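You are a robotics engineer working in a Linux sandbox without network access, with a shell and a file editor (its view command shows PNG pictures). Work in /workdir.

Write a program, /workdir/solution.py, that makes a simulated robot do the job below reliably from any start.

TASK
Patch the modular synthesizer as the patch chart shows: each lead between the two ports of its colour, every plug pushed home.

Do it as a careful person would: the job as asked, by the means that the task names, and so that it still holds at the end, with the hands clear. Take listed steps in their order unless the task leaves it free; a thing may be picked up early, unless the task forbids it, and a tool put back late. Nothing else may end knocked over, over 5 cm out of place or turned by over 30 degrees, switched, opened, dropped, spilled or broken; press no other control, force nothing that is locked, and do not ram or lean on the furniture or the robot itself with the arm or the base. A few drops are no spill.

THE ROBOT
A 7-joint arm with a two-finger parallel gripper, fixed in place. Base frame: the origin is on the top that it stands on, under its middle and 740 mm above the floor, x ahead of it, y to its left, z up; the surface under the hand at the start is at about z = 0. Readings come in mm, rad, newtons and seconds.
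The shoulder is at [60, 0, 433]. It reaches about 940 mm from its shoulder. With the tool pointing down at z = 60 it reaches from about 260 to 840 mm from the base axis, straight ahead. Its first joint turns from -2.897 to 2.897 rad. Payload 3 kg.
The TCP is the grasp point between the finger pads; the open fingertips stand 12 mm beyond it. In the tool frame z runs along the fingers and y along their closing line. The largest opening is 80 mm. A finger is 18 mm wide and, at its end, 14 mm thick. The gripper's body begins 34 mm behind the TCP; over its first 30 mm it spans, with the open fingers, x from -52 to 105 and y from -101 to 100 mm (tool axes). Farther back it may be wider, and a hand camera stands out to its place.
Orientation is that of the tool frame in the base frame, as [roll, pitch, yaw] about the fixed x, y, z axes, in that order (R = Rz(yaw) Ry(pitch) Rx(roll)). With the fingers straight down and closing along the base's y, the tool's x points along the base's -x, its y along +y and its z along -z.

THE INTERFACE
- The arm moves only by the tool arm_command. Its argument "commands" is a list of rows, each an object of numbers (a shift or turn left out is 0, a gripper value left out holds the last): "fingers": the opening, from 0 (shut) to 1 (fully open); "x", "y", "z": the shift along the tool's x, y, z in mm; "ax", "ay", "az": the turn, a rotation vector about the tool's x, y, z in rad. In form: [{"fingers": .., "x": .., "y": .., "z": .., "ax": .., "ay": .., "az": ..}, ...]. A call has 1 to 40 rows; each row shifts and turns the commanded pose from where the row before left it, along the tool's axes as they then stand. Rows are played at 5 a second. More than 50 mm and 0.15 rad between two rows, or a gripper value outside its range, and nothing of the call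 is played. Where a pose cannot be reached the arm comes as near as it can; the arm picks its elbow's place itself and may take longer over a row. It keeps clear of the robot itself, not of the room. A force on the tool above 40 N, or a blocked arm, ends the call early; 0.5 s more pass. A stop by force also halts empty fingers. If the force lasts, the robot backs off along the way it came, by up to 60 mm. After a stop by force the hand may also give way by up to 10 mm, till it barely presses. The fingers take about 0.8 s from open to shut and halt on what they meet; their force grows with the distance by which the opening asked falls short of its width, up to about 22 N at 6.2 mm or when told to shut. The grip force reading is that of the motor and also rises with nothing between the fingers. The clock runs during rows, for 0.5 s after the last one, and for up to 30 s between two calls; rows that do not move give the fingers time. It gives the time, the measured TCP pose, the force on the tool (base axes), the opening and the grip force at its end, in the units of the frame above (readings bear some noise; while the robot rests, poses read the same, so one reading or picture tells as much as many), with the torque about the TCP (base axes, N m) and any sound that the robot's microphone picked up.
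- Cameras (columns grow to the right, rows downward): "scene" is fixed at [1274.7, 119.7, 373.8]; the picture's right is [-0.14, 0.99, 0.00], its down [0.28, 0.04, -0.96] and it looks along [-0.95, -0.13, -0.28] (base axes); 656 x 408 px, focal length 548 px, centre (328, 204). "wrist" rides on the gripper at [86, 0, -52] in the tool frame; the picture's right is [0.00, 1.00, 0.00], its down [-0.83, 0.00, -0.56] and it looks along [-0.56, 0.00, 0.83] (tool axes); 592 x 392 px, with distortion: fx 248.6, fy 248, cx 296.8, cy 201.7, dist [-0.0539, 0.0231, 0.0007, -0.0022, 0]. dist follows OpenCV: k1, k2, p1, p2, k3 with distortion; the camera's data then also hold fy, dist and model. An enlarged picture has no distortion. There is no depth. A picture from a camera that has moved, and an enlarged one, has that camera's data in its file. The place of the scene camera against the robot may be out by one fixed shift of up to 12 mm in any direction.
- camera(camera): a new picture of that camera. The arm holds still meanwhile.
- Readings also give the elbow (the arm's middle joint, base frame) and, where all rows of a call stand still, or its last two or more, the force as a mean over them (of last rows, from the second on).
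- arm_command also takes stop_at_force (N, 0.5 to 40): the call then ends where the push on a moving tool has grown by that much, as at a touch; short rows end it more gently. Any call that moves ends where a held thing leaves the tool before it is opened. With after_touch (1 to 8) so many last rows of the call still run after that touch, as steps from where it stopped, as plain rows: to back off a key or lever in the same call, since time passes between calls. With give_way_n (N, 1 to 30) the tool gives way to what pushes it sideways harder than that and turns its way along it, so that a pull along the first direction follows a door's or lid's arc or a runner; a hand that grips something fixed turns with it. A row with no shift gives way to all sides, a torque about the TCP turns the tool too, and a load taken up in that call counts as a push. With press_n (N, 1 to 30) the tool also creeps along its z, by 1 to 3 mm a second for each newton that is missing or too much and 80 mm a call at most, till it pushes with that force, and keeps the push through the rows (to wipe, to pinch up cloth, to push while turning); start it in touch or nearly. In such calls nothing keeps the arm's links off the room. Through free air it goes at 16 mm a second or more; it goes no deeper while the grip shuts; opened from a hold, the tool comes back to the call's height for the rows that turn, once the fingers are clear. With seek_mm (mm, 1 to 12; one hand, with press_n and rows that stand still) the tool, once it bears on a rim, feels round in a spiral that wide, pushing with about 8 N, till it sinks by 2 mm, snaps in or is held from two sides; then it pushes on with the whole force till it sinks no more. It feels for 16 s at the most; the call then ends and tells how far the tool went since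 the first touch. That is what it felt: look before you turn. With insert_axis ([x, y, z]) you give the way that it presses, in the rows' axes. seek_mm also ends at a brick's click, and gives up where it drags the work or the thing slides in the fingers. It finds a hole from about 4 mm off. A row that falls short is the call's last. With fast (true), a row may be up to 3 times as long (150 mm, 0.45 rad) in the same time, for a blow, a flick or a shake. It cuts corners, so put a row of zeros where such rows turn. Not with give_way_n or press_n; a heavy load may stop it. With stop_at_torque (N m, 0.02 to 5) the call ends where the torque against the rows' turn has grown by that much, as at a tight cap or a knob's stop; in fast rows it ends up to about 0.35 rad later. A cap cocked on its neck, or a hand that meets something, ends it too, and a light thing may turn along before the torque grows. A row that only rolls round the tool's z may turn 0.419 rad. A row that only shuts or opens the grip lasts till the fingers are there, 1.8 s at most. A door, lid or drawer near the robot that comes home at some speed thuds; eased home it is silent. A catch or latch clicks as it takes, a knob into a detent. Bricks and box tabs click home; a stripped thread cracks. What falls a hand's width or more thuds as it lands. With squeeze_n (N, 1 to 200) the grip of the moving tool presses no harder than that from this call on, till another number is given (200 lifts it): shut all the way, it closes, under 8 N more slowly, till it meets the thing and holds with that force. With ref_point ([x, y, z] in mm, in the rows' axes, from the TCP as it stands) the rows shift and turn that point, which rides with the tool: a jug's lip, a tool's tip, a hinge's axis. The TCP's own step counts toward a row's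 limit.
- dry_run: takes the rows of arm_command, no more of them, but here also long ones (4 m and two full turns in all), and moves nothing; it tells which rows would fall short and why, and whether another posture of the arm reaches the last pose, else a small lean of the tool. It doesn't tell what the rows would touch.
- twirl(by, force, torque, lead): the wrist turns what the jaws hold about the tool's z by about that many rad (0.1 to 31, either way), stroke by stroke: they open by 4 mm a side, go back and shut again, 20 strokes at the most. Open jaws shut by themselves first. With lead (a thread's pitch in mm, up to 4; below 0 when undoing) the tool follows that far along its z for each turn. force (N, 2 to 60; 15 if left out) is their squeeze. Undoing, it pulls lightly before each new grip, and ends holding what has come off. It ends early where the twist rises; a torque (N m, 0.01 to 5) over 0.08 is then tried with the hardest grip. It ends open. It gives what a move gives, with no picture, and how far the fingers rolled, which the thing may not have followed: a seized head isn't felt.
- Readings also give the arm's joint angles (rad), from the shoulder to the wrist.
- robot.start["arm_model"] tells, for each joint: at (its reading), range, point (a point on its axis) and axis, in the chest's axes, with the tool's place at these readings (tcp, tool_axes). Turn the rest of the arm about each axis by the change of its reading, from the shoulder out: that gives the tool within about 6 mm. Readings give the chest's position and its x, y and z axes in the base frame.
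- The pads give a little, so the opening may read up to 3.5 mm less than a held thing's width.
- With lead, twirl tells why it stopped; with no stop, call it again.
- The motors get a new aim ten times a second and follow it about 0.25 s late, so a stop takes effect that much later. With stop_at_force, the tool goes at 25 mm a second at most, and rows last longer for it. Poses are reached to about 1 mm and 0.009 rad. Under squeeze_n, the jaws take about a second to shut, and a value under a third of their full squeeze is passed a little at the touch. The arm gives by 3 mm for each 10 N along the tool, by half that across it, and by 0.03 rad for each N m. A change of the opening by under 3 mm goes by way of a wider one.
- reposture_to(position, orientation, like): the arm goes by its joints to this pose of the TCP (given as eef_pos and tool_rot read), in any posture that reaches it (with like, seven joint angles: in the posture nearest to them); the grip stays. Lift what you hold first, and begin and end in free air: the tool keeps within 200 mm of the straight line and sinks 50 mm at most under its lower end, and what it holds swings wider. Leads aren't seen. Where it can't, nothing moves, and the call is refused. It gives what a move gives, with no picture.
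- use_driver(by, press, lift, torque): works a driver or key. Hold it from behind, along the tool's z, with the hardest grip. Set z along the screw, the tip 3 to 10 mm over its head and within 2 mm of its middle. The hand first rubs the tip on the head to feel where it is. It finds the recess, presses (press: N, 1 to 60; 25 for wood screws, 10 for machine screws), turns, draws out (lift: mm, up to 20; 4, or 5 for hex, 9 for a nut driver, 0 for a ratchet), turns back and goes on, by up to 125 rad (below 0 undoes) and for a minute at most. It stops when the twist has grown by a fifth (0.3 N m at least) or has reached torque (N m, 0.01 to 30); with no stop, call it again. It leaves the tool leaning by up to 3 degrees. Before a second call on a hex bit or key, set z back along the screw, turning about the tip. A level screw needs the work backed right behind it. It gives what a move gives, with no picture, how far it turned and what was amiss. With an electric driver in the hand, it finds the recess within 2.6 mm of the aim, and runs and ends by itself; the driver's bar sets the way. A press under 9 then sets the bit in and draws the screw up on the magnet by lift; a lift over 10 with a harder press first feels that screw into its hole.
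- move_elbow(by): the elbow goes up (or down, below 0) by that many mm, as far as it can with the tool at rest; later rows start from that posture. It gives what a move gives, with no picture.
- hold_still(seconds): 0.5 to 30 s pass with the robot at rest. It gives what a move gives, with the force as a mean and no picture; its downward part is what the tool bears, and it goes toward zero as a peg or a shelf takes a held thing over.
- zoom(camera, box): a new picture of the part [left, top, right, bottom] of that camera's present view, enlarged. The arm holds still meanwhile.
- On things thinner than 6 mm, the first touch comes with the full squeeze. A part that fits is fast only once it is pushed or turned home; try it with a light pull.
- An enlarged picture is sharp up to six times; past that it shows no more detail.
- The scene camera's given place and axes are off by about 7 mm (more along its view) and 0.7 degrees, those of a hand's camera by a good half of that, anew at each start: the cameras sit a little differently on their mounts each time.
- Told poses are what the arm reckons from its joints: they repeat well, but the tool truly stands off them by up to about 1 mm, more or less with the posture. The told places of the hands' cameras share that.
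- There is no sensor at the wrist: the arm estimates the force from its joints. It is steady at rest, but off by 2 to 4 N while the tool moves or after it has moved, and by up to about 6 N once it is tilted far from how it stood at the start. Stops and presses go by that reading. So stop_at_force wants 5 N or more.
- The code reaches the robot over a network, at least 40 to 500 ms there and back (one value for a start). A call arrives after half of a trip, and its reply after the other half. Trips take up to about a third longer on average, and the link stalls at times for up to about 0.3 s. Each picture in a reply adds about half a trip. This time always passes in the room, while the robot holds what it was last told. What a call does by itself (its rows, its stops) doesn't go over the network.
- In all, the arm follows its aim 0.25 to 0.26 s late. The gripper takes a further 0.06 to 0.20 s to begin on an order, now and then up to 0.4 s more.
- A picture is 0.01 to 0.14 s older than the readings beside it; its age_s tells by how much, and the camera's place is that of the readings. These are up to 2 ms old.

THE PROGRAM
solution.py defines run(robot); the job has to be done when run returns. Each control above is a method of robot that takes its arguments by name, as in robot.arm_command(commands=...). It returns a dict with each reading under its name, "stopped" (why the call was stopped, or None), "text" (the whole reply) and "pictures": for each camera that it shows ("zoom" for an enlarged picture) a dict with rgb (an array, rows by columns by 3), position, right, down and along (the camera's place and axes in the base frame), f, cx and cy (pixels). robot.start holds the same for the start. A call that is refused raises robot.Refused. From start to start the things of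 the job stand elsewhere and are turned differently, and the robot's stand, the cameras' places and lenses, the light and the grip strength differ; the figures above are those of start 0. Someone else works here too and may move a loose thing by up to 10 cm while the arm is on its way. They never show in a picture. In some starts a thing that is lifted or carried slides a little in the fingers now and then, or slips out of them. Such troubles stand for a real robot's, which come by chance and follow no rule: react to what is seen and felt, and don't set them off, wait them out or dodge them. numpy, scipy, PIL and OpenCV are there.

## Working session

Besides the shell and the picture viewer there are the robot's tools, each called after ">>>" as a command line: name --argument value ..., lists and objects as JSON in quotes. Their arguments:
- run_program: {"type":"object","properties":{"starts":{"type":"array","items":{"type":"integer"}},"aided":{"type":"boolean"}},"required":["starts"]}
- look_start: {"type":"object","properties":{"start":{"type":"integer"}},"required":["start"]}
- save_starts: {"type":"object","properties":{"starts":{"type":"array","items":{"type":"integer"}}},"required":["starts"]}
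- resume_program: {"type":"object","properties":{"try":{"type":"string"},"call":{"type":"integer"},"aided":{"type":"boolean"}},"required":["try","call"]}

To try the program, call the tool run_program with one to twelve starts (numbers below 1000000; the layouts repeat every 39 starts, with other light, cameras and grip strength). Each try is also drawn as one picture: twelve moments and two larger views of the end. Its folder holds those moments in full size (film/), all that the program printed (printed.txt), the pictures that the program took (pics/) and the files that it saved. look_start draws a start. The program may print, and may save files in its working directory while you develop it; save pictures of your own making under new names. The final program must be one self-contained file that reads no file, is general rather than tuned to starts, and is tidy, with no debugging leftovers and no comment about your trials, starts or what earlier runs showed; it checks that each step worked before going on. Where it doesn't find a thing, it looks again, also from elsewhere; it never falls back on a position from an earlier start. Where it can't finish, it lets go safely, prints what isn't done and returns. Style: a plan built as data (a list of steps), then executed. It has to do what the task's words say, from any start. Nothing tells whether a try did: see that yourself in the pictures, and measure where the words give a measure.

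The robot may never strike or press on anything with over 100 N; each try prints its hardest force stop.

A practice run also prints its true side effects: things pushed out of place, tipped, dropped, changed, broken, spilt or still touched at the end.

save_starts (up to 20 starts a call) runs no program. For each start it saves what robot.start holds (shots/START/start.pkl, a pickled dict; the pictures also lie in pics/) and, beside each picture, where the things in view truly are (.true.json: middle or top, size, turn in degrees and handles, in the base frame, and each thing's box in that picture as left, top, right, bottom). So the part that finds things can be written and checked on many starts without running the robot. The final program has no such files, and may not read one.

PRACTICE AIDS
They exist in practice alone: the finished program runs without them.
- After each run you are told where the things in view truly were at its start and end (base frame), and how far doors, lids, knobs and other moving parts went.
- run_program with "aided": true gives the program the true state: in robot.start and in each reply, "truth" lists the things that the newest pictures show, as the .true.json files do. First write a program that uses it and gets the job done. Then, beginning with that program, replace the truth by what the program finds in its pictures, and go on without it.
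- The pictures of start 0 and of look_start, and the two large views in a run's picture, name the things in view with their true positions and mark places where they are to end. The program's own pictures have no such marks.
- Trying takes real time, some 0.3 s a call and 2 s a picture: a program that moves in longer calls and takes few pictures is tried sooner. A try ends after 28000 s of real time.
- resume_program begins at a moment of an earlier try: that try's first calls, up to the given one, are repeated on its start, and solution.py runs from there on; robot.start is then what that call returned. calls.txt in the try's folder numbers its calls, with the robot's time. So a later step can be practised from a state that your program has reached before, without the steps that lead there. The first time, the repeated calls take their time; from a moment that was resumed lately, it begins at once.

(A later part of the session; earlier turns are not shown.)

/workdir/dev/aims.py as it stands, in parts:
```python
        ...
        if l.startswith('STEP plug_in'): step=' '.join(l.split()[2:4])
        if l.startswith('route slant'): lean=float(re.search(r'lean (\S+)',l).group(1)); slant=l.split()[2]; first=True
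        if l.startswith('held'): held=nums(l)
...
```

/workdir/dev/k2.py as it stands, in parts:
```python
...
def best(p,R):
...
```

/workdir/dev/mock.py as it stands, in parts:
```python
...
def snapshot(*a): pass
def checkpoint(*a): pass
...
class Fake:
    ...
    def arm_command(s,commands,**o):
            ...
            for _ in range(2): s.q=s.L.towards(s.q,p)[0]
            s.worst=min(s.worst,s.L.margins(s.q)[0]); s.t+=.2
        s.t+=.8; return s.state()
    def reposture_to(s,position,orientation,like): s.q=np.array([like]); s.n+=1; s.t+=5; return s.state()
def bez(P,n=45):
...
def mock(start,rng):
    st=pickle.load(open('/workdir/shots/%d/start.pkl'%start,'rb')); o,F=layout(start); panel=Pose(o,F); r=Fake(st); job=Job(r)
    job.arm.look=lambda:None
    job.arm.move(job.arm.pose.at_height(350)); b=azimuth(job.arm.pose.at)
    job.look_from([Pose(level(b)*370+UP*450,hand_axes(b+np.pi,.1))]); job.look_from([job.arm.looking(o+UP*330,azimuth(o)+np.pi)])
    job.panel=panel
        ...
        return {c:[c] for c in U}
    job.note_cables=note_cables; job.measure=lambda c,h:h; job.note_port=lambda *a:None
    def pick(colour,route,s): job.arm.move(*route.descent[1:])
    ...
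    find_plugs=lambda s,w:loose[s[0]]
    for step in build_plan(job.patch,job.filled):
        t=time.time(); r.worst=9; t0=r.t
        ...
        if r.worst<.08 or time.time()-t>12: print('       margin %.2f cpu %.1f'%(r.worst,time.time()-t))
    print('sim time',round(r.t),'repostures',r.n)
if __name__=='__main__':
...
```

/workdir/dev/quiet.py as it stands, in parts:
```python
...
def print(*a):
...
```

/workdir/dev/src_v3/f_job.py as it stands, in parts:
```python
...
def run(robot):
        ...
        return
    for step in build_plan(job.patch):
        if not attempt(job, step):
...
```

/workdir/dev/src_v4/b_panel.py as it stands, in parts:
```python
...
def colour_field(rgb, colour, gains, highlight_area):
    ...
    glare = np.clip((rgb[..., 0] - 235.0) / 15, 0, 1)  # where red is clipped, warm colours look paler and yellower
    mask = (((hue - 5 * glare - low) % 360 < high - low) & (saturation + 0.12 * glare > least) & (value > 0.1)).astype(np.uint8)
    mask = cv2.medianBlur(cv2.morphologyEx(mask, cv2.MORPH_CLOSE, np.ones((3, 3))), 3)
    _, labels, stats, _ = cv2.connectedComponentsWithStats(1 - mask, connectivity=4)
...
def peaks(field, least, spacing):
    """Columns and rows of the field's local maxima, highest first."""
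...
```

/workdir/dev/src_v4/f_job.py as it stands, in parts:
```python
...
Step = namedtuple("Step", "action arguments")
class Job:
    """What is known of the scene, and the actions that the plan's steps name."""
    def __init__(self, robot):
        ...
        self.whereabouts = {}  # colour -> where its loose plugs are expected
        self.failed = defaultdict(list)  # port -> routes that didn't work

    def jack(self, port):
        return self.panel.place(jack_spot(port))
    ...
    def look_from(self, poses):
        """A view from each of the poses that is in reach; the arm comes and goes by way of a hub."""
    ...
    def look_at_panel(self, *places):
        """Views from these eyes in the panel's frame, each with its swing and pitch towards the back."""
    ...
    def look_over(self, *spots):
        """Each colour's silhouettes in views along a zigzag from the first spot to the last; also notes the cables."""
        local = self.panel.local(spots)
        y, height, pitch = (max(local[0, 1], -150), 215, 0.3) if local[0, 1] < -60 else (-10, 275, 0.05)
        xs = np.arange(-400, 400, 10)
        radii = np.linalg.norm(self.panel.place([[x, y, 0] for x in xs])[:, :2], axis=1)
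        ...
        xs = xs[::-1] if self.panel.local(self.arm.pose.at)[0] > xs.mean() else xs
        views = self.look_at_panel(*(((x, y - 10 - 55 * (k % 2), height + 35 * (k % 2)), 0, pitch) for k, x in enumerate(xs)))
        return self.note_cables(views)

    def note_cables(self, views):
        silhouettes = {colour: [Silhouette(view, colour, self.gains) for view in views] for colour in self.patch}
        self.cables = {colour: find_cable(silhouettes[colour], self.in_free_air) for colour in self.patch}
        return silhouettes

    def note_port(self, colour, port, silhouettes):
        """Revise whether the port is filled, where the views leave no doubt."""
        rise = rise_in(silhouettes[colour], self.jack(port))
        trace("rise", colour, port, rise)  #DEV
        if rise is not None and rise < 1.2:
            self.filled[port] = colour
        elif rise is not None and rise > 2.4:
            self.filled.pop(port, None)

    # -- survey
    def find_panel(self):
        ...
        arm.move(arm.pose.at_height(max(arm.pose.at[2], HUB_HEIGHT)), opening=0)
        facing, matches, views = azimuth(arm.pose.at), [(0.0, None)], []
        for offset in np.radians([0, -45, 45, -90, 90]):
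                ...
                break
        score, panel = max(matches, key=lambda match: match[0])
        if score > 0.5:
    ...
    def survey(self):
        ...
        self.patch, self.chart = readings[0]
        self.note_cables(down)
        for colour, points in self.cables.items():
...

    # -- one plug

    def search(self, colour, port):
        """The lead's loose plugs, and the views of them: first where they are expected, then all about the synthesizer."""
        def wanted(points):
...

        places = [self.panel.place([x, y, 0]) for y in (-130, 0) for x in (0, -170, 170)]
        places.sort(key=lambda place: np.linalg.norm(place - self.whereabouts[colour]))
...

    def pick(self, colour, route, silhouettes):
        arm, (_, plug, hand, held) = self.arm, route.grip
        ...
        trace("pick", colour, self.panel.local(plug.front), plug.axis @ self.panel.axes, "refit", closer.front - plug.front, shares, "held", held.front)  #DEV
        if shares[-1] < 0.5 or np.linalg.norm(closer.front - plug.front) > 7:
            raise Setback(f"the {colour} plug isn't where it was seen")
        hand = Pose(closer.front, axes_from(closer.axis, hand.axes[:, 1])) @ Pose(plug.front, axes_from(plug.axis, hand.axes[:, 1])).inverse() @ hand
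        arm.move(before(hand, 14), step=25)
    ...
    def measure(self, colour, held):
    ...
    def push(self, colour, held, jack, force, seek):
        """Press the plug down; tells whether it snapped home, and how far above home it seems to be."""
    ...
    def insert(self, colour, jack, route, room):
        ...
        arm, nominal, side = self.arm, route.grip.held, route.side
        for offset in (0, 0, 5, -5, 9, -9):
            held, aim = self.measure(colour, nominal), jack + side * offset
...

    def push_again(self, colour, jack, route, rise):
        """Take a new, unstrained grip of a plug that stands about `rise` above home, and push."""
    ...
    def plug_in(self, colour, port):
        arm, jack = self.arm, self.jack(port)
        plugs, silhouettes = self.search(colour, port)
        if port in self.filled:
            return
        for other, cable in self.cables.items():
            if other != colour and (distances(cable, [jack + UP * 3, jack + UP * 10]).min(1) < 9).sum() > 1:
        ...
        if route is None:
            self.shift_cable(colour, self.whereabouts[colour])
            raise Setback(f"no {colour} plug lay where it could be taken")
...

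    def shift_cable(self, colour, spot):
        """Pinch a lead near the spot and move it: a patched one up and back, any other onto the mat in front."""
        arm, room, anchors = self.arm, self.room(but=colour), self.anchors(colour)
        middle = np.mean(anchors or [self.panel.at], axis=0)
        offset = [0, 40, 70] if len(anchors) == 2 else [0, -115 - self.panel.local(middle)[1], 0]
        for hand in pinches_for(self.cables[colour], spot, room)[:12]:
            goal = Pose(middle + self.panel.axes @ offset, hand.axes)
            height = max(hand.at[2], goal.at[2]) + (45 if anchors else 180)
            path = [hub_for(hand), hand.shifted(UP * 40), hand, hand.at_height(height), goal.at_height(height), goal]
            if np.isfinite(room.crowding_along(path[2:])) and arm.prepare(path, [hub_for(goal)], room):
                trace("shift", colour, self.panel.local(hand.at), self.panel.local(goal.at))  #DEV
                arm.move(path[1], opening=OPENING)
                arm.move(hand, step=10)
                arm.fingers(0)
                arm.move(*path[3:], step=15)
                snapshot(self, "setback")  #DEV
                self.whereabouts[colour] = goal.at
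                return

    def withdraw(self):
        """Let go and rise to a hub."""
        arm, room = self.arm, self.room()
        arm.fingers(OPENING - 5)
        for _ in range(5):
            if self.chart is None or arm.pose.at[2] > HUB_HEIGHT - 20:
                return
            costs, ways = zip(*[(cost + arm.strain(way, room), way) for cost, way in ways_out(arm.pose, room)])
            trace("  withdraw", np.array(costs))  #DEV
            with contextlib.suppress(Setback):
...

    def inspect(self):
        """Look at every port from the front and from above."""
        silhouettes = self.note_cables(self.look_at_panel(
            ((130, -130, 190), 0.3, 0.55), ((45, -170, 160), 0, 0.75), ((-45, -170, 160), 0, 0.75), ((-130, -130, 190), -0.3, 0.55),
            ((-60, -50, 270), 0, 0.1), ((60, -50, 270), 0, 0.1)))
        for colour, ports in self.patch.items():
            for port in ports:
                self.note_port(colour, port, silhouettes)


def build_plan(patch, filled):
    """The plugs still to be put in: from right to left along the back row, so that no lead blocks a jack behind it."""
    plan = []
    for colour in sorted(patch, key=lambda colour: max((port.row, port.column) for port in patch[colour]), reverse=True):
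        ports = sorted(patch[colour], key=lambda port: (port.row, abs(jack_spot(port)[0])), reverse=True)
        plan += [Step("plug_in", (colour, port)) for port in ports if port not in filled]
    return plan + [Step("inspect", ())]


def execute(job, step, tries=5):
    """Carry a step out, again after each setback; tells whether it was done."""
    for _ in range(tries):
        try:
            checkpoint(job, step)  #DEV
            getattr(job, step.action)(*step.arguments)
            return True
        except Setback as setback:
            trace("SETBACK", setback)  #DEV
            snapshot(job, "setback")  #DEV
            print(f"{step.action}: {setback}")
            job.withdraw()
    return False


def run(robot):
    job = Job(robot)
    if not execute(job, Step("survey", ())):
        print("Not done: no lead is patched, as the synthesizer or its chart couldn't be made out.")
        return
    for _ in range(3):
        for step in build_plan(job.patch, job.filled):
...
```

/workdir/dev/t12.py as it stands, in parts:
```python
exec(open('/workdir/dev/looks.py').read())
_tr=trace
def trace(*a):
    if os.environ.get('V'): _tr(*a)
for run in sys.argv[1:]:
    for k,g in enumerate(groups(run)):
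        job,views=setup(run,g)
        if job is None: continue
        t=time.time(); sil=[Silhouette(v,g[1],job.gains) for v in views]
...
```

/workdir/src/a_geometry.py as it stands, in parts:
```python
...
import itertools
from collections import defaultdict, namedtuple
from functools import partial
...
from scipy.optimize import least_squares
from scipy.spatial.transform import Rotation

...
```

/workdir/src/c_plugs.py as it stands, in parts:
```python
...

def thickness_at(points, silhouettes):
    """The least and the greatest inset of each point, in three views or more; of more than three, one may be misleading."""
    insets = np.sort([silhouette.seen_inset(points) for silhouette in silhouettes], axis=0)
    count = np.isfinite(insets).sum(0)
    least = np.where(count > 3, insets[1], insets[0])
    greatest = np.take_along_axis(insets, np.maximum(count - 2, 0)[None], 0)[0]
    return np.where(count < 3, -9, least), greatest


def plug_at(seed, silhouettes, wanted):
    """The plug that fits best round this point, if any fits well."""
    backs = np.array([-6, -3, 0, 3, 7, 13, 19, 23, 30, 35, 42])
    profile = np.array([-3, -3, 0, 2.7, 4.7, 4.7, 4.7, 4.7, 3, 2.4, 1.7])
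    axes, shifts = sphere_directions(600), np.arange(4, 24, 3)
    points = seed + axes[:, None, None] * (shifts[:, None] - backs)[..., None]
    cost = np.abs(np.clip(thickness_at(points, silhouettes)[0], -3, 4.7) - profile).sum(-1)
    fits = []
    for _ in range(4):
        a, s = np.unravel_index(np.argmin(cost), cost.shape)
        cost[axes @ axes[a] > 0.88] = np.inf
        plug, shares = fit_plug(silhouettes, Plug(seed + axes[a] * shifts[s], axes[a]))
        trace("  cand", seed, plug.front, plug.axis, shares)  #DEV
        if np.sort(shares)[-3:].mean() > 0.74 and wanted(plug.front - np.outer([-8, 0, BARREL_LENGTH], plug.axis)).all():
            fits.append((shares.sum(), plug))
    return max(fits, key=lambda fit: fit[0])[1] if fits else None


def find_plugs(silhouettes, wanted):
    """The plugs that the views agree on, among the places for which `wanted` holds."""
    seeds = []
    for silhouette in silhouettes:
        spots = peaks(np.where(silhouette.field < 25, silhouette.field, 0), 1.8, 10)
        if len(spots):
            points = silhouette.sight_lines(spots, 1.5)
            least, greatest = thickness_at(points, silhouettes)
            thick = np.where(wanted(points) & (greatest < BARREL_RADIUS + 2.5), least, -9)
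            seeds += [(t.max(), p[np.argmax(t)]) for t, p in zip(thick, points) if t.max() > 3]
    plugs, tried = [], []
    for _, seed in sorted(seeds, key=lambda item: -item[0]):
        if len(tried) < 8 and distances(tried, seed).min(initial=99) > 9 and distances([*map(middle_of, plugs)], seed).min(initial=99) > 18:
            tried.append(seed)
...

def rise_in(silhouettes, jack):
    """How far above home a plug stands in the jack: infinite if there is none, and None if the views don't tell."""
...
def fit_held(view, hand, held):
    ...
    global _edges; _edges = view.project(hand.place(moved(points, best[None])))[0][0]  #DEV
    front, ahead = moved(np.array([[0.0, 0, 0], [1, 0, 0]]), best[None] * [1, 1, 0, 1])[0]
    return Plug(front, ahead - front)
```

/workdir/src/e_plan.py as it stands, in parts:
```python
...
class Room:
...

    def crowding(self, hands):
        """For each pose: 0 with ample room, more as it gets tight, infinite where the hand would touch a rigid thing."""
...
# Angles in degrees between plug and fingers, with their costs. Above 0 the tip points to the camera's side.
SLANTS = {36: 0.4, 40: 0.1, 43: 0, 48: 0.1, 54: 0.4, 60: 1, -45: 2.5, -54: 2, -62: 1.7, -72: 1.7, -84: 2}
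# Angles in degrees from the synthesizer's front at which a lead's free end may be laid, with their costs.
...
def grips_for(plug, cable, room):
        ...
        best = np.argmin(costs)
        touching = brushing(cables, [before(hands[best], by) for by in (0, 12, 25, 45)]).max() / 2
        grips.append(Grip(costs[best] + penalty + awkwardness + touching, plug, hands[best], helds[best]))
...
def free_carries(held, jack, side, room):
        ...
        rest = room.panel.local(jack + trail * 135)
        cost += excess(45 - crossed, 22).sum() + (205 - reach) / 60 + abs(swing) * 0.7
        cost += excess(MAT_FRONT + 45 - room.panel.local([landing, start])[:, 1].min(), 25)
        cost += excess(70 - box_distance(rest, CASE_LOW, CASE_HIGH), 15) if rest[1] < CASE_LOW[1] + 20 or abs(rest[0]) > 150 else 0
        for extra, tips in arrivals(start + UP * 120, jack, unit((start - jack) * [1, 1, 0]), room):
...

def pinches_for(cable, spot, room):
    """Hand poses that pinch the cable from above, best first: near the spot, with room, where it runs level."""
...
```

View /workdir/view/m.png

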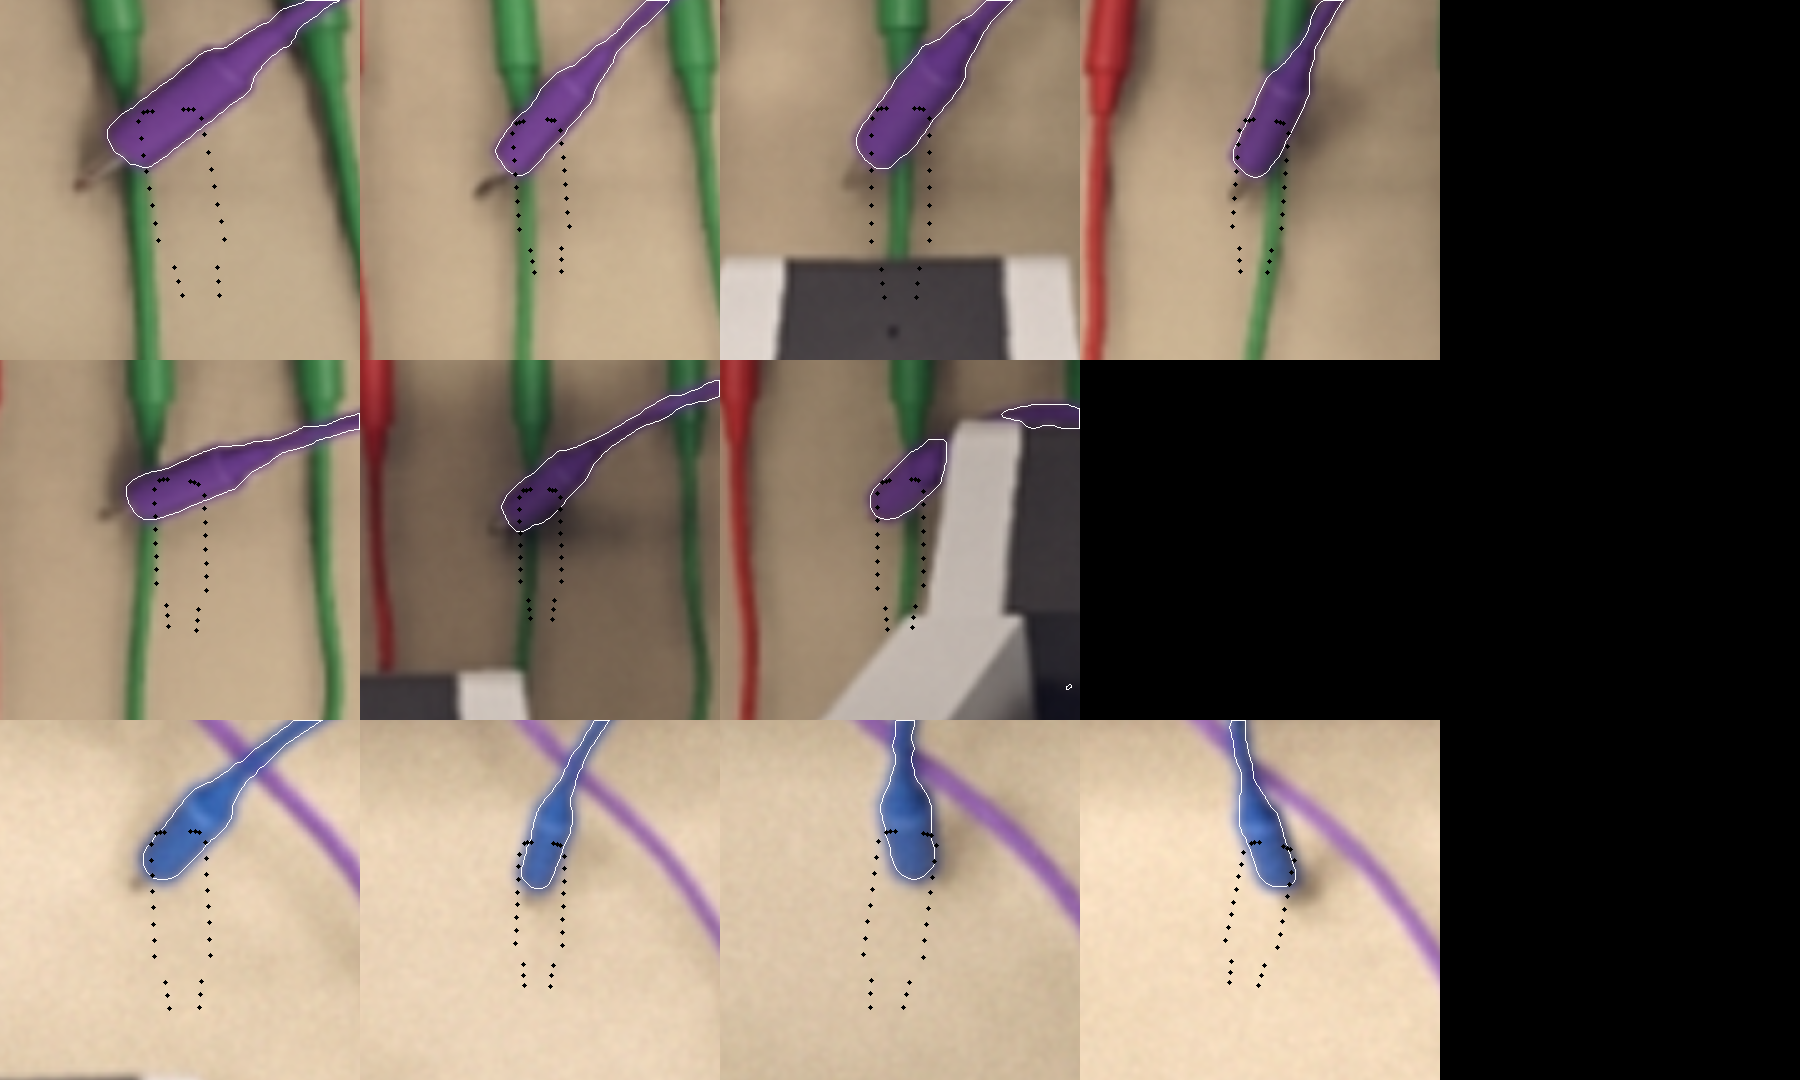

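```bash
cd /workdir; python3 - <<'E'
def sub(f,a,b):
    s=open('src/'+f).read(); assert s.count(a)==1,(f,a,s.count(a)); open('src/'+f,'w').write(s.replace(a,b))
sub('b_panel.py','''    mask = (((hue - 5 * glare - low) % 360 < high - low) & (saturation + 0.12 * glare > least) & (value > 0.1)).astype(np.uint8)
    mask = cv2.medianBlur(cv2.morphologyEx(mask, cv2''','''    mask = ((hue - 5 * glare - low) % 360 < high - low) & (saturation + 0.12 * glare > least) & (saturation * value > 0.065)
    mask = cv2.medianBlur(cv2.morphologyEx(mask.astype(np.uint8), cv2''')
s=open('src/c_plugs.py').read()
a=s.index('def thickness_at('); b=s.index('def rise_in(')
s=s[:a]+'''def thickness_at(points, silhouettes):
    """How many views show each point, and its least and greatest inset; of several views, one may mislead."""
    insets = np.sort([silhouette.seen_inset(points) for silhouette in silhouettes], axis=0)
    count = np.isfinite(insets).sum(0)
    greatest = np.take_along_axis(insets, np.maximum(count - 2, 0)[None], 0)[0]
    return count, np.where(count > 3, insets[1], insets[0]), greatest


def profile_misfit(fronts, axes, silhouettes):
    """How far the thickness along each of these plugs is from a plug's, with nothing ahead and the cable behind."""
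    backs = np.array([-6, -3, 0, 3, 7, 13, 19, 23, 30, 35, 42])
    profile = np.array([-3, -3, 0, 2.7, 4.7, 4.7, 4.7, 4.7, 3, 2.4, 1.7])
    count, least, _ = thickness_at(fronts[..., None, :] - axes[..., None, :] * backs[:, None], silhouettes)
    return np.where(count > 1, np.abs(np.clip(least, -3, 4.7) - profile), 2.5).sum(-1)


def plug_at(seed, silhouettes, wanted):
    """The plug that fits best round this point, if any fits well."""
    axes = sphere_directions(600)
    fronts = seed + axes[:, None] * np.arange(4, 24, 3)[:, None]
    misfits, fits = profile_misfit(fronts, axes[:, None], silhouettes), []
    while len(fits) < 4 and misfits.min() < 16:
        a, s = np.unravel_index(np.argmin(misfits), misfits.shape)
        plug, shares = fit_plug(silhouettes, Plug(fronts[a, s], axes[a]))
        misfit = profile_misfit(*plug, silhouettes)
        trace("  cand", seed, plug.front, plug.axis, shares, misfits[a, s], misfit)  #DEV
        sound = np.sort(shares)[-3:].mean() > 0.7 and misfit < 11 and wanted(plug.front - np.outer([-8, 0, BARREL_LENGTH], plug.axis)).all()
        fits.append(((shares.mean() - misfit / 40) * sound, plug))
        misfits[axes @ axes[a] > 0.88] = np.inf
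    score, plug = max(fits, key=lambda fit: fit[0], default=(0, None))
    return plug if score > 0 else None


def find_plugs(silhouettes, wanted):
    """The plugs that the views agree on, among the places for which `wanted` holds."""
    seeds = []
    for silhouette in silhouettes:
        spots = peaks(silhouette.field, 1.8, 10)
        if len(spots):
            points = silhouette.sight_lines(spots, 1.5)
            count, least, greatest = thickness_at(points, silhouettes)
            thick = np.where(wanted(points) & (count > 2) & (greatest < BARREL_RADIUS + 2.5), least, -9)
            seeds += [(t.max(), p[np.argmax(t)]) for t, p in zip(thick, points) if t.max() > 3]
    plugs, tried = [], []
    for _, seed in sorted(seeds, key=lambda item: -item[0]):
        middles = [middle_of(plug) for plug in plugs]
        if len(tried) < 25 and distances(tried, seed).min(initial=99) > 9 and distances(middles, seed).min(initial=99) > 18:
            tried.append(seed)
            plug = plug_at(seed, silhouettes, wanted)
            if plug and distances(middles, middle_of(plug)).min(initial=99) > 9:
                plugs.append(plug)
    return plugs


'''+s[b:]
open('src/c_plugs.py','w').write(s)
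E
python3 dev/t12.py 018_start0 018_start2 018_start4 018_start6 018_start10 018_start13 | sed 's/  */ /g; s/018_start//; s/\[ /[/g'
```

```text
0 0 purple 4 anch 0 2.4s | [-66. -74. -41.] [0. 1. 0.01] | [-22. -74. -41.] [-0. 1. 0.01]
0 1 purple 3 anch 1 1.4s | [109. -137. -38.] [-0.52 -0.6 -0.61]
2 0 purple 5 anch 0 3.1s | [-22. -74. -41.] [-0. 1. 0.01] | [-66. -74. -41.] [0. 1. 0.01]
2 1 purple 4 anch 0 2.5s | [-66. -74. -41.] [0. 1. 0.02] | [-22. -74. -41.] [-0. 1. 0.01]
2 2 purple 6 anch 0 3.2s | [-22. -74. -41.] [-0.01 1. 0.01] | [-66. -74. -41.] [-0. 1. 0.01]
2 3 purple 4 anch 0 3.2s | [-66. -74. -40.] [-0. 1. 0.02] | [-22. -74. -40.] [-0. 1. 0.02]
2 4 purple 6 anch 0 3.8s | [-22. -74. -40.] [-0. 1. 0.03] | [-66. -75. -41.] [0. 1. 0.02]
2 5 purple 4 anch 0 3.8s | [-7. -59. -41.] [-0.06 0.99 -0.09] | [-68. -122. -41.] [-1. -0.01 0.01]
4 0 purple 5 anch 0 3.9s | [-66. -74. -40.] [0. 1. 0.02] | [-22. -74. -41.] [-0. 1. 0.02]
4 1 purple 4 anch 0 2.9s | [-67. -74. -42.] [-0.01 1. -0.01] | [-22. -74. -41.] [-0.01 1. -0.01]
4 2 purple 4 anch 1 2.0s | [104. -128. -38.] [-0.56 -0.52 -0.64]
4 3 orange 4 anch 0 1.9s | [242. -75. -41.] [-0. 1. 0.] | [198. -74. -42.] [0.01 1. -0.01]
6 0 purple 5 anch 0 3.8s | [-66. -74. -40.] [-0.01 1. 0. ] | [-22. -74. -40.] [-0. 1. 0.02]
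6 1 purple 4 anch 1 2.6s | [185. -79. -41.] [0.06 -0.97 -0.25]
6 2 purple 3 anch 1 1.4s | [185. -79. -41.] [0.05 -0.97 -0.24]
6 3 purple 3 anch 1 1.7s | [185. -79. -41.] [0.05 -0.97 -0.24]
6 4 purple 3 anch 1 1.6s | [186. -79. -41.] [0.06 -0.96 -0.26]
10 0 purple 5 anch 0 3.7s | [-22. -74. -41.] [0. 1. 0.02] | [-66. -74. -41.] [-0. 1. -0.]
10 1 purple 4 anch 1 1.1s
10 2 purple 4 anch 1 1.3s
10 3 purple 4 anch 1 1.6s
10 4 purple 3 anch 1 1.1s
10 5 purple 3 anch 1 1.0s
10 6 purple 4 anch 1 2.7s | [93. -113. -42.] [0.66 0.68 -0.33] | [100. -158. -39.] [0.99 0.13 -0.09]
10 7 orange 4 anch 0 3.1s | [242. -75. -42.] [0.01 1. -0.02] | [198. -75. -42.] [0.01 1. -0.03]
10 8 orange 3 anch 1 0.8s | [79. -99. -39.] [0.55 -0.7 -0.45]
10 9 blue 3 anch 0 1.0s | [-110. -74. -41.] [-0. 1. 0.02] | [-154. -74. -41.] [0. 1. 0.01]
10 10 blue 4 anch 1 1.0s
10 11 yellow 3 anch 0 1.4s | [-199. -74. -43.] [-0.01 1. -0.04] | [-243. -74. -44.] [-0.03 1. -0.08]
10 12 yellow 3 anch 0 2.1s | [-241. -75. -40.] [-0. 1. -0.] | [-198. -75. -41.] [-0.01 1. -0.01]
13 0 purple 4 anch 0 3.0s | [-66. -74. -40.] [0. 1. 0.02] | [-22. -74. -41.] [0. 1. 0.02]
13 1 purple 4 anch 0 3.0s | [-66. -74. -41.] [-0.01 1. -0. ] | [-22. -74. -41.] [-0. 1. -0.]
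13 2 purple 6 anch 0 2.8s | [-66. -74. -40.] [-0. 1. 0.02] | [-22. -74. -40.] [-0. 1. 0.02]
13 3 purple 4 anch 0 2.5s | [-66. -75. -40.] [-0. 1. 0.03] | [-23. -74. -42.] [-0.02 1. -0.04]
13 4 purple 4 anch 1 2.1s | [105. -123. -37.] [-0.48 -0.52 -0.7 ]
13 5 purple 4 anch 1 1.9s | [106. -123. -36.] [-0.48 -0.52 -0.71]
13 6 purple 3 anch 1 1.4s | [105. -123. -36.] [-0.46 -0.51 -0.72]
13 7 purple 3 anch 1 1.3s | [106. -124. -39.] [-0.44 -0.53 -0.72]
13 8 orange 3 anch 0 1.6s | [198. -74. -41.] [-0. 1. 0.02] | [242. -74. -41.] [-0. 1. 0.01]
```

```bash
cd /workdir; python3 - <<'E'
def sub(f,a,b):
    s=open('src/'+f).read(); assert s.count(a)==1,(f,a,s.count(a)); open('src/'+f,'w').write(s.replace(a,b))
def cut(f,a,b,new):
    s=open('src/'+f).read(); i=s.index(a); j=s.index(b,i) if b else len(s); open('src/'+f,'w').write(s[:i]+new+s[j:])
sub('c_plugs.py','misfits.min() < 16','misfits.min() < 20')
sub('c_plugs.py','misfit < 11 and','misfit < 18 and')
sub('c_plugs.py','''    front, ahead = moved(np.array([[0.0, 0, 0], [1, 0, 0]]), best[None] * [1, 1, 0, 1])[0]
''','''    trust = 1 - 0.65 * np.exp(-((best[1] + best[3] * (GRIP_SPOT + TIP_LENGTH)) / 4) ** 2)  # small ones are mostly noise
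    front, ahead = moved(np.array([[0.0, 0, 0], [1, 0, 0]]), best[None] * [1, trust, 0, trust])[0]
''')
sub('a_geometry.py','from collections import defaultdict, namedtuple','from collections import Counter, defaultdict, namedtuple')
sub('a_geometry.py','from scipy.spatial.transform','from scipy.sparse.csgraph import dijkstra\nfrom scipy.spatial.transform')
sub('e_plan.py','''    def crowding(self, hands):''','''    def settled(self, plug):
        """The plug resting on what lies under it, if it was measured to do nearly that."""
        radii = np.array([TIP_RADIUS, BARREL_RADIUS, BARREL_RADIUS]) * np.linalg.norm(plug.axis[:2])
        gap = self.gaps(plug.front - np.outer([-TIP_LENGTH, 0, BARREL_LENGTH], plug.axis) - np.outer(radii, UP)).min()
        return Plug(plug.front - UP * gap, plug.axis) if -4 < gap < 2.5 else plug

    def crowding(self, hands):''')
sub('e_plan.py','-45: 2.5, -54: 2, -62: 1.7, -72: 1.7, -84: 2}','-45: 3, -54: 2.7, -62: 2.4, -72: 2, -84: 2}')
sub('e_plan.py','for by in (0, 12, 25, 45)]).max() / 2','for by in (0, 12, 25, 45)]).max()')
sub('e_plan.py','''        cost += excess(45 - crossed, 22).sum() + (205 - reach) / 60 + abs(swing) * 0.7
''','''        cost += excess(45 - crossed, 22).sum() + (205 - reach) / 60 + abs(swing) * 0.7
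        cost += excess(trail @ side + 0.5, 0.4)  # the hand pushes the cable away from its own side
''')
cut('e_plan.py','def pinches_for(',None,'''def lengths_along(cable, start):
    """About how much cable there is from `start` to each of its points."""
    spans = distances(np.vstack([start, cable]), np.vstack([start, cable]))
    lengths = dijkstra(np.where(spans < 28, spans, 0), indices=0)
    return np.where(np.isfinite(lengths), lengths, spans[0])[1:]


def pinches_for(cable, spot, room):
    """The cable's points and hand poses that pinch it there from above, best first: near the spot, with room, where it runs level."""
    pinches = []
    for k in np.unique(cable // 14, axis=0, return_index=True)[1]:
        piece = cable[np.linalg.norm(cable - cable[k], axis=1) < 14]
        direction = np.linalg.svd(piece - piece.mean(0))[2][0]
        for heading in azimuth(direction) + np.array([0, np.pi]) if distances(room.jacks, cable[k] - UP * 25).min(initial=99) > 35 else []:
            hand = Pose(piece.mean(0), hand_axes(heading, 0))
            hand = hand.shifted(UP * max(room.floor + FINGER_CORNER[1] + 1.5 - hand.at[2], 0))
            pinches.append((room.crowding([hand])[0] + np.linalg.norm(cable[k] - spot) / 30 + 4 * abs(direction[2]), k, hand))
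    return [(k, hand) for cost, k, hand in sorted(pinches, key=lambda pinch: pinch[0]) if np.isfinite(cost)]
''')

F='f_job.py'
sub(F,'''        self.failed = defaultdict(list)  # port -> routes that didn't work
''','''        self.failed = defaultdict(list)  # port -> routes that didn't work
        self.inspected = False           # whether all ports were looked at since a lead was last touched
''')
cut(F,'        y, height, pitch = (max','        xs = np.arange(-400','''        y, height, pitch = (max(local[0, 1], -150) - 25, 215, 0.3) if local[0, 1] < -60 else (-20, 275, 0.05)
''')
sub(F,'(((x, y - 10 - 55 * (k % 2), height + 35 * (k % 2)), 0, pitch) for k, x in enumerate(xs))','(((x, y - 75 * (k % 2), height + 15 * (k % 2)), 0, pitch + 0.2 * (k % 2)) for k, x in enumerate(xs))')
sub(F,'''        return self.note_cables(views)

    def note_cables(self, views):
        silhouettes = {colour: [Silhouette(view, colour, self.gains) for view in views] for colour in self.patch}
        self.cables = {colour: find_cable(silhouettes[colour], self.in_free_air) for colour in self.patch}
        return silhouettes

    def note_port(self, colour, port, silhouettes):
        """Revise whether the port is filled, where the views leave no doubt."""
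        rise = rise_in(silhouettes[colour], self.jack(port))
        trace("rise", colour, port, rise)  #DEV
        if rise is not None and rise < 1.2:
            self.filled[port] = colour
        elif rise is not None and rise > 2.4:
            self.filled.pop(port, None)
''','''        return self.take_stock(views)

    def take_stock(self, views):
        """Note where the cables run, and revise which ports are filled where the views leave no doubt."""
        silhouettes = {colour: [Silhouette(view, colour, self.gains) for view in views] for colour in self.patch}
        for colour, ports in self.patch.items():
            self.cables[colour] = find_cable(silhouettes[colour], self.in_free_air)
            rises = [rise_in(silhouettes[colour], self.jack(port)) for port in ports]
            if any(r != np.inf for r in rises) or any(p in self.filled for p in ports): trace("rises", colour, *[r if r is None else round(r, 1) for r in rises])  #DEV
            for port, rise in zip(ports, rises):
                if rise is not None and rise < 1.2:
                    self.filled[port] = colour
                elif rise is not None and rise > 2.8 and self.filled.pop(port, None):
                    trace("UNFILLED", colour, port, rise)  #DEV
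                    self.whereabouts[colour] = self.jack(port)
        return silhouettes

    def loose_end(self, colour):
        """Where the last look showed the free end of a lead that has one plug in, or the middle of any other."""
        cable, anchors = self.cables[colour], self.anchors(colour)
        if len(cable) < 8:
            return self.whereabouts.get(colour, self.panel.place([0, -130, 0]))
        if len(anchors) == 1:
            return cable[np.argmax(lengths_along(cable, anchors[0] + UP * BODY_LENGTH))]
        return np.median(cable, axis=0)
''')
sub(F,'also notes the cables."""','also takes stock."""')
cut(F,'        facing, matches, views = ','        score, panel = max(matches','''        scene, matches, views = View(arm.robot.start["pictures"]["scene"]).pose, [(0.0, None)], []
        bearing = azimuth(scene.at - scene.axes[:, 2] * scene.at[2] / scene.axes[2, 2])  # the scene camera is aimed at the work
        for swing, tilt in ((0, 0.1), (-0.8, 0), (0.8, 0), (0, 0.6)):
            matches += map(match_panel, self.look_from([Pose(level(bearing) * 390 + UP * 420, hand_axes(bearing + np.pi + swing, tilt))]))
            trace("match", matches[-1][0], matches[-1][1] and matches[-1][1].at)  #DEV
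            if matches[-1][0] > 0.66:
                break
''')
cut(F,'        self.note_cables(down)','    # -- one plug','''        self.take_stock(down)
        self.whereabouts = {colour: self.loose_end(colour) for colour in self.patch}

''')
cut(F,'        places = [self.panel.place([x, y, 0]) for y in (-130, 0)','    def pick(','''        looked, places = [], [self.panel.place([x, y, 0]) for y in (-130, 0) for x in (0, -170, 170)]
        for _ in range(4):
            looked.append(self.whereabouts[colour])
            silhouettes = self.look_over(looked[-1], self.jack(port))[colour]
            plugs = [] if port in self.filled else [self.room().settled(plug) for plug in find_plugs(silhouettes, wanted)]
            self.whereabouts[colour] = np.mean([middle_of(plug) for plug in plugs], axis=0) if plugs else self.loose_end(colour)
            if plugs or port in self.filled:
                break
            if distances(looked, self.whereabouts[colour]).min() < 40:
                if len(self.cables[colour]) > 25 and len(looked) > 1:
                    break
                self.whereabouts[colour] = places[np.argmax(distances(places, looked).min(1).clip(0, 120))]
        return plugs, silhouettes

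''')
sub(F,'''        hand = Pose(closer.front''','''        closer = self.room().settled(closer)
        hand = Pose(closer.front''')
sub(F,'if shares[-1] < 0.5 or np.linalg.norm(closer.front - plug.front) > 7:','if shares[-1] < 0.5 or np.linalg.norm(closer.front - plug.front) > 8:')
cut(F,'        for offset in (0, 0, 5','    def push_again(','''        for offset in (-0.8, -0.8, -5, 4, -9, 8):
            held, aim = self.measure(colour, nominal), jack + side * offset
            if held.axis @ nominal.axis < 0.96 or not np.isfinite(room.crowding([hand_over(held, aim - UP * 8, side)])[0]):
                raise Setback(f"the {colour} plug has slid too far in the fingers")
            arm.move(hand_over(held, aim + UP * 7, side), step=12)
            arm.move(hand_over(held, aim + UP * 2.5, side), step=8)
            snapshot(self, "aim")  #DEV
            for force, seek, most in ((11, 4.5, 11), (18, 1, 7.5), (23, 1, 7.5)):
                home, rise = self.push(colour, held, jack, force, seek)
                if home:
                    return True
                if rise > most:
                    break
            stands = arm.pose.carry(self.measure(colour, nominal))
            rise = (stands.front - jack)[2]
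            trace("stands", (stands.front - jack) @ self.panel.axes, stands.axis)  #DEV
            if -3 < rise < 8.5 and stands.axis[2] < -0.97:
                return self.push_again(colour, jack, route, rise)
            arm.move(arm.pose.shifted(UP * (TIP_LENGTH + 9 - rise)), step=12)
        raise Setback(f"the {colour} plug didn't find its jack")

''')
sub(F,'''        plugs, silhouettes = self.search(colour, port)
        if port in self.filled:
            return
''','''        known, self.inspected = set(self.filled), False
        plugs, silhouettes = self.search(colour, port)
        if port in self.filled:
            return
        if known - set(self.filled):
            raise Setback("a plug has come out again")
''')
sub(F,"self.shift_cable(colour, self.whereabouts[colour])","self.shift_cable(colour, self.loose_end(colour))")
cut(F,'    def shift_cable(','    def withdraw(','''    def shift_cable(self, colour, spot):
        """Pinch a lead near the spot and move it as far as its slack allows: a patched one up and back, any other to the front."""
        arm, room, cable = self.arm, self.room(but=colour), self.cables[colour]
        tops = [anchor + UP * BODY_LENGTH for anchor in self.anchors(colour)]
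        slacks = [lengths_along(cable, top) for top in tops]
        x, y, _ = self.panel.local(np.mean(tops or [spot], axis=0))
        wish = self.panel.place([x, y + 70, 110] if len(tops) == 2 else [np.clip(x * 0.6, -110, 110), -185, -25])
        for k, hand in pinches_for(cable, spot, room)[:30]:
            goal = wish
            for top, slack in zip(tops, slacks):
                goal = top + (goal - top) * min(0.8 * slack[k] / np.linalg.norm(goal - top), 1)
            swing = wrapped(heading_of(hand) - self.backwards, -np.pi / 2) % np.pi if len(tops) < 2 else 0
            goal = Pose(goal, turn(-UP * wrapped(2 * swing) / 2) @ hand.axes)
            height = max(hand.at[2], goal.at[2], self.panel.at[2] + (50 if tops else 110))
            over = between(hand, goal) if tops else goal.shifted(self.panel.axes[:, 1] * 70)
            path = [hub_for(hand), hand.shifted(UP * 40), hand, hand.at_height(height), over.at_height(height), goal]
            if np.isfinite(room.crowding_along(path)) and arm.prepare(path, [hub_for(goal)], room):
                trace("shift", colour, self.panel.local(hand.at), self.panel.local(goal.at), [s[k] for s in slacks])  #DEV
                arm.move(path[1], opening=OPENING)
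                arm.move(hand, step=10)
                arm.fingers(0)
                trace("pinch", arm.opening)  #DEV
                if arm.opening > 1:
                    arm.move(*path[3:], step=15)
                    self.whereabouts[colour] = goal.at
                return

''')
cut(F,'    def inspect(',None,'''    def inspect(self):
        """Look at every port from the front and from above."""
        self.take_stock(self.look_at_panel(
            ((130, -130, 190), 0.3, 0.55), ((45, -170, 160), 0, 0.75), ((-45, -170, 160), 0, 0.75), ((-130, -130, 190), -0.3, 0.55),
            ((-60, -50, 270), 0, 0.1), ((60, -50, 270), 0, 0.1)))
        self.inspected = True

    def is_done(self, step):
        if step.action == "plug_in":
            return step.arguments[1] in self.filled
        return self.inspected if step.action == "inspect" else bool(self.patch)


def build_plan(patch):
    """A step for each plug: from right to left along the back row, so that no lead blocks a jack behind it."""
    plan = []
    for colour in sorted(patch, key=lambda colour: max((port.row, port.column) for port in patch[colour]), reverse=True):
        ports = sorted(patch[colour], key=lambda port: (port.row, abs(jack_spot(port)[0])), reverse=True)
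        plan += [Step("plug_in", (colour, port)) for port in ports]
    return plan + [Step("inspect", ())]


def execute(job, plan, most_tries):
    """Always go on with the plan's first step that isn't done, or has come undone; gives the steps left undone."""
    tries = Counter()
    while step := next((step for step in plan if not job.is_done(step) and tries[step] < most_tries), None):
        tries[step] += 1
        try:
            checkpoint(job, step)  #DEV
            getattr(job, step.action)(*step.arguments)
        except Setback as setback:
            trace("SETBACK", setback)  #DEV
            snapshot(job, "setback")  #DEV
            print(f"{step.action}: {setback}")
            job.withdraw()
    return [step for step in plan if not job.is_done(step)]


def run(robot):
    job = Job(robot)
    if execute(job, [Step("survey", ())], 4):
        print("Not done: no lead is patched, as the synthesizer or its chart couldn't be made out.")
        return
    left = execute(job, build_plan(job.patch), 12)
    for step in left:
        print("Not done:", step.action, *step.arguments)
    if not left:
        print("All the leads are patched.")
''')
sub(F,'''            swing = wrapped(heading_of(hand) - self.backwards, -np.pi / 2) % np.pi if len(tops) < 2 else 0
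            goal = Pose(goal, turn(-UP * wrapped(2 * swing) / 2) @ hand.axes)
''','''            swing = wrapped(2 * (self.backwards - heading_of(hand))) / 2 if len(tops) == 1 else 0
            goal = Pose(goal, turn(UP * swing) @ hand.axes)
''')
s=open('dev/mock.py').read()
s=s.replace("job.note_cables=note_cables; job.measure=lambda c,h:h; job.note_port=lambda *a:None","job.take_stock=note_cables; job.measure=lambda c,h:h").replace("build_plan(job.patch,job.filled)","build_plan(job.patch)")
s=s.replace("b=azimuth(job.arm.pose.at)","sc=View(st['pictures']['scene']).pose; b=azimuth(sc.at-sc.axes[:,2]*sc.at[2]/sc.axes[2,2]); print('bearing off %.0f'%np.degrees(b-azimuth(o)))").replace("level(b)*370+UP*450","level(b)*390+UP*420")
s=s.replace("s.worst=min(s.worst,s.L.margins(s.q)[0]); s.t+=.2","s.worst=min(s.worst,s.L.margins(s.q)[0]); s.t+=.2; s.check()")
s=s.replace("    def reposture_to(","""    def check(s):
        _,_,p,d=s.L.forward(s.q); B=s.L.BALLS; balls=B[:,:4]@p[:,[2,3,5,6]]+B[:,4:6]@d[:,[3,5]]; s.shelf=min(getattr(s,'shelf',999),(box_distance(s.panel.local(balls[0]),SHELF_LOW,SHELF_HIGH)-B[:,6]).min())
    def reposture_to(""").replace("r=Fake(st); job=Job(r)","r=Fake(st); r.panel=panel; job=Job(r)").replace("'repostures',r.n)","'repostures',r.n,'shelf gap',round(r.shelf))")
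open('dev/mock.py','w').write(s)
E
python3 dev/t12.py 018_start10 | sed 's/  */ /g; s/018_start//; s/\[ /[/g' | sed -n 11,12p; (python3 dev/mock.py 13 33 > view/a.txt 2>&1 & python3 dev/mock.py 6 10 > view/b.txt 2>&1; wait); cat view/a.txt view/b.txt | sed 's/  */ /g; s/route slant//; s/\[ /[/g' | cut -c1-110
```

```text
10 10 blue 4 anch 1 1.4s | [-44. -95. -36.] [-0.31 -0.19 -0.93]
10 11 yellow 3 anch 0 1.2s | [-199. -74. -43.] [-0.01 1. -0.04] | [-243. -74. -44.] [-0.03 1. -0.08]
== start 13
bearing off 2
purple 5B  43 skew -0 lean 40 cost 3.9 grip 1.8 n 79 via [-35. -163. 74.] [-6. -29. 28.]
purple 3B  -62 skew 12 lean -180 cost 5.2 grip 3.2 n 279 via [-0. -85. 50.] [-0. -30. 28.]
orange 4B  40 skew -12 lean 40 cost 12.6 grip 3.8 n 95 via [-35. -163. 74.] [-6. -29. 73.]
orange 5F  -72 skew 0 lean 170 cost 3.9 grip 2.1 n 111 via [-15. -84. 50.] [-5. -30. 28.]
blue 2B FAIL a pose is out of reach
 margin -0.36 cpu 0.0
blue 4F FAIL too few views are in reach
yellow 1B FAIL too few views are in reach
yellow 3F FAIL too few views are in reach
green 0B FAIL too few views are in reach
green 2F FAIL too few views are in reach
red 0F FAIL too few views are in reach
red 1F FAIL too few views are in reach
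 FAIL too few views are in reach
Traceback (most recent call last):
 File "/workdir/dev/mock.py", line 67, in mock
 try: getattr(job,step.action)(*step.arguments)
 ~~~~~~~~~~~~~~~~~~~~~~~~^^^^^^^^^^^^^^^^^
 File "<string>", line 1500, in inspect
 File "<string>", line 1212, in look_at_panel
Setback: too few views are in reach

During handling of the above exception, another exception occurred:

Traceback (most recent call last):
 File "/workdir/dev/mock.py", line 74, in <module>
 print('== start',s); mock(int(s),np.random.default_rng(int(s)))
 ~~~~^^^^^^^^^^^^^^^^^^^^^^^^^^^^^^^^^^^^^^
 File "/workdir/dev/mock.py", line 69, in mock
 print(' FAIL',e); job.filled[step.arguments[1]]=step.arguments[0]; job.whereabouts[step.arguments[0]]=job.jac
 ~~~~~~~~~~~~~~^^^
IndexError: tuple index out of range
== start 6
bearing off -10
purple 5B  40 skew 0 lean 40 cost 5.0 grip 3.0 n 124 via [-35. -163. 74.] [-6. -29. 28.]
purple 3B  -54 skew -12 lean -180 cost 6.3 grip 4.0 n 911 via [-0. -85. 50.] [-0. -30. 28.]
 margin 0.21 cpu 19.0
orange 4B  43 skew 0 lean 40 cost 11.8 grip 1.8 n 182 via [-88. -156. 74.] [-15. -26. 28.]
orange 5F  54 skew 0 lean 150 cost 3.7 grip 1.8 n 85 via [-43. -74. 50.] [-15. -26. 28.]
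blue 2B  43 skew 0 lean 40 cost 3.7 grip 1.8 n 49 via [-35. -163. 74.] [-6. -29. 28.]
blue 4F  -62 skew 0 lean -170 cost 3.8 grip 2.7 n 55 via [15. -84. 50.] [5. -30. 28.]
yellow 1B  43 skew 0 lean 40 cost 4.1 grip 1.8 n 70 via [-35. -163. 74.] [-6. -29. 28.]
yellow 3F  -84 skew -0 lean -180 cost 3.8 grip 2.0 n 168 via [-0. -85. 50.] [-0. -30. 28.]
green 0B  43 skew 0 lean 30 cost 3.3 grip 1.8 n 67 via [-27. -157. 74.] [-5. -30. 28.]
green 2F  -84 skew -0 lean -180 cost 4.1 grip 2.0 n 80 via [0. -85. 50.] [-0. -30. 28.]
red 0F  43 skew 0 lean 80 cost 5.3 grip 1.8 n 149 via [48. -168. 74.] [8. -29. 28.]
red 1F  -72 skew 0 lean -180 cost 4.6 grip 2.3 n 179 via [0. -85. 50.] [-0. -30. 28.]
sim time 505 repostures 8 shelf gap 57
== start 10
bearing off -4
purple 5B  43 skew 0 lean 40 cost 4.7 grip 1.8 n 169 via [-35. -163. 74.] [-6. -29. 28.]
purple 3B  54 skew 12 lean -170 cost 3.5 grip 2.3 n 31 via [15. -84. 50.] [5. -30. 28.]
orange 4B  43 skew 0 lean 40 cost 11.7 grip 1.8 n 282 via [18. -156. 74.] [3. -30. 28.]
orange 5F  54 skew 12 lean -170 cost 3.6 grip 1.7 n 222 via [15. -84. 50.] [5. -30. 28.]
blue 2B  43 skew 0 lean 140 cost 9.8 grip 1.8 n 179 via [67. -220. 74.] [9. -29. 28.]
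blue 4F  54 skew -21 lean 160 cost 4.7 grip 3.7 n 104 via [-29. -80. 50.] [-10. -28. 28.]
yellow 1B  43 skew 0 lean 140 cost 11.9 grip 1.8 n 225 via [67. -220. 74.] [9. -29. 28.]
yellow 3F  54 skew -0 lean -180 cost 3.2 grip 1.9 n 59 via [0. -85. 50.] [-0. -30. 28.]
green 0B  43 skew 0 lean 30 cost 8.6 grip 1.8 n 285 via [57. -143. 74.] [11. -28. 28.]
green 2F  48 skew -12 lean -180 cost 2.0 grip 0.8 n 22 via [0. -85. 50.] [0. -30. 28.]
red 0F  40 skew 0 lean -120 cost 14.7 grip 3.0 n 237 via [4. -192. 74.] [1. -30. 73.]
red 1F  43 skew -12 lean -180 cost 4.5 grip 2.4 n 90 via [0. -85. 50.] [0. -30. 28.]
sim time 536 repostures 20 shelf gap 37
```

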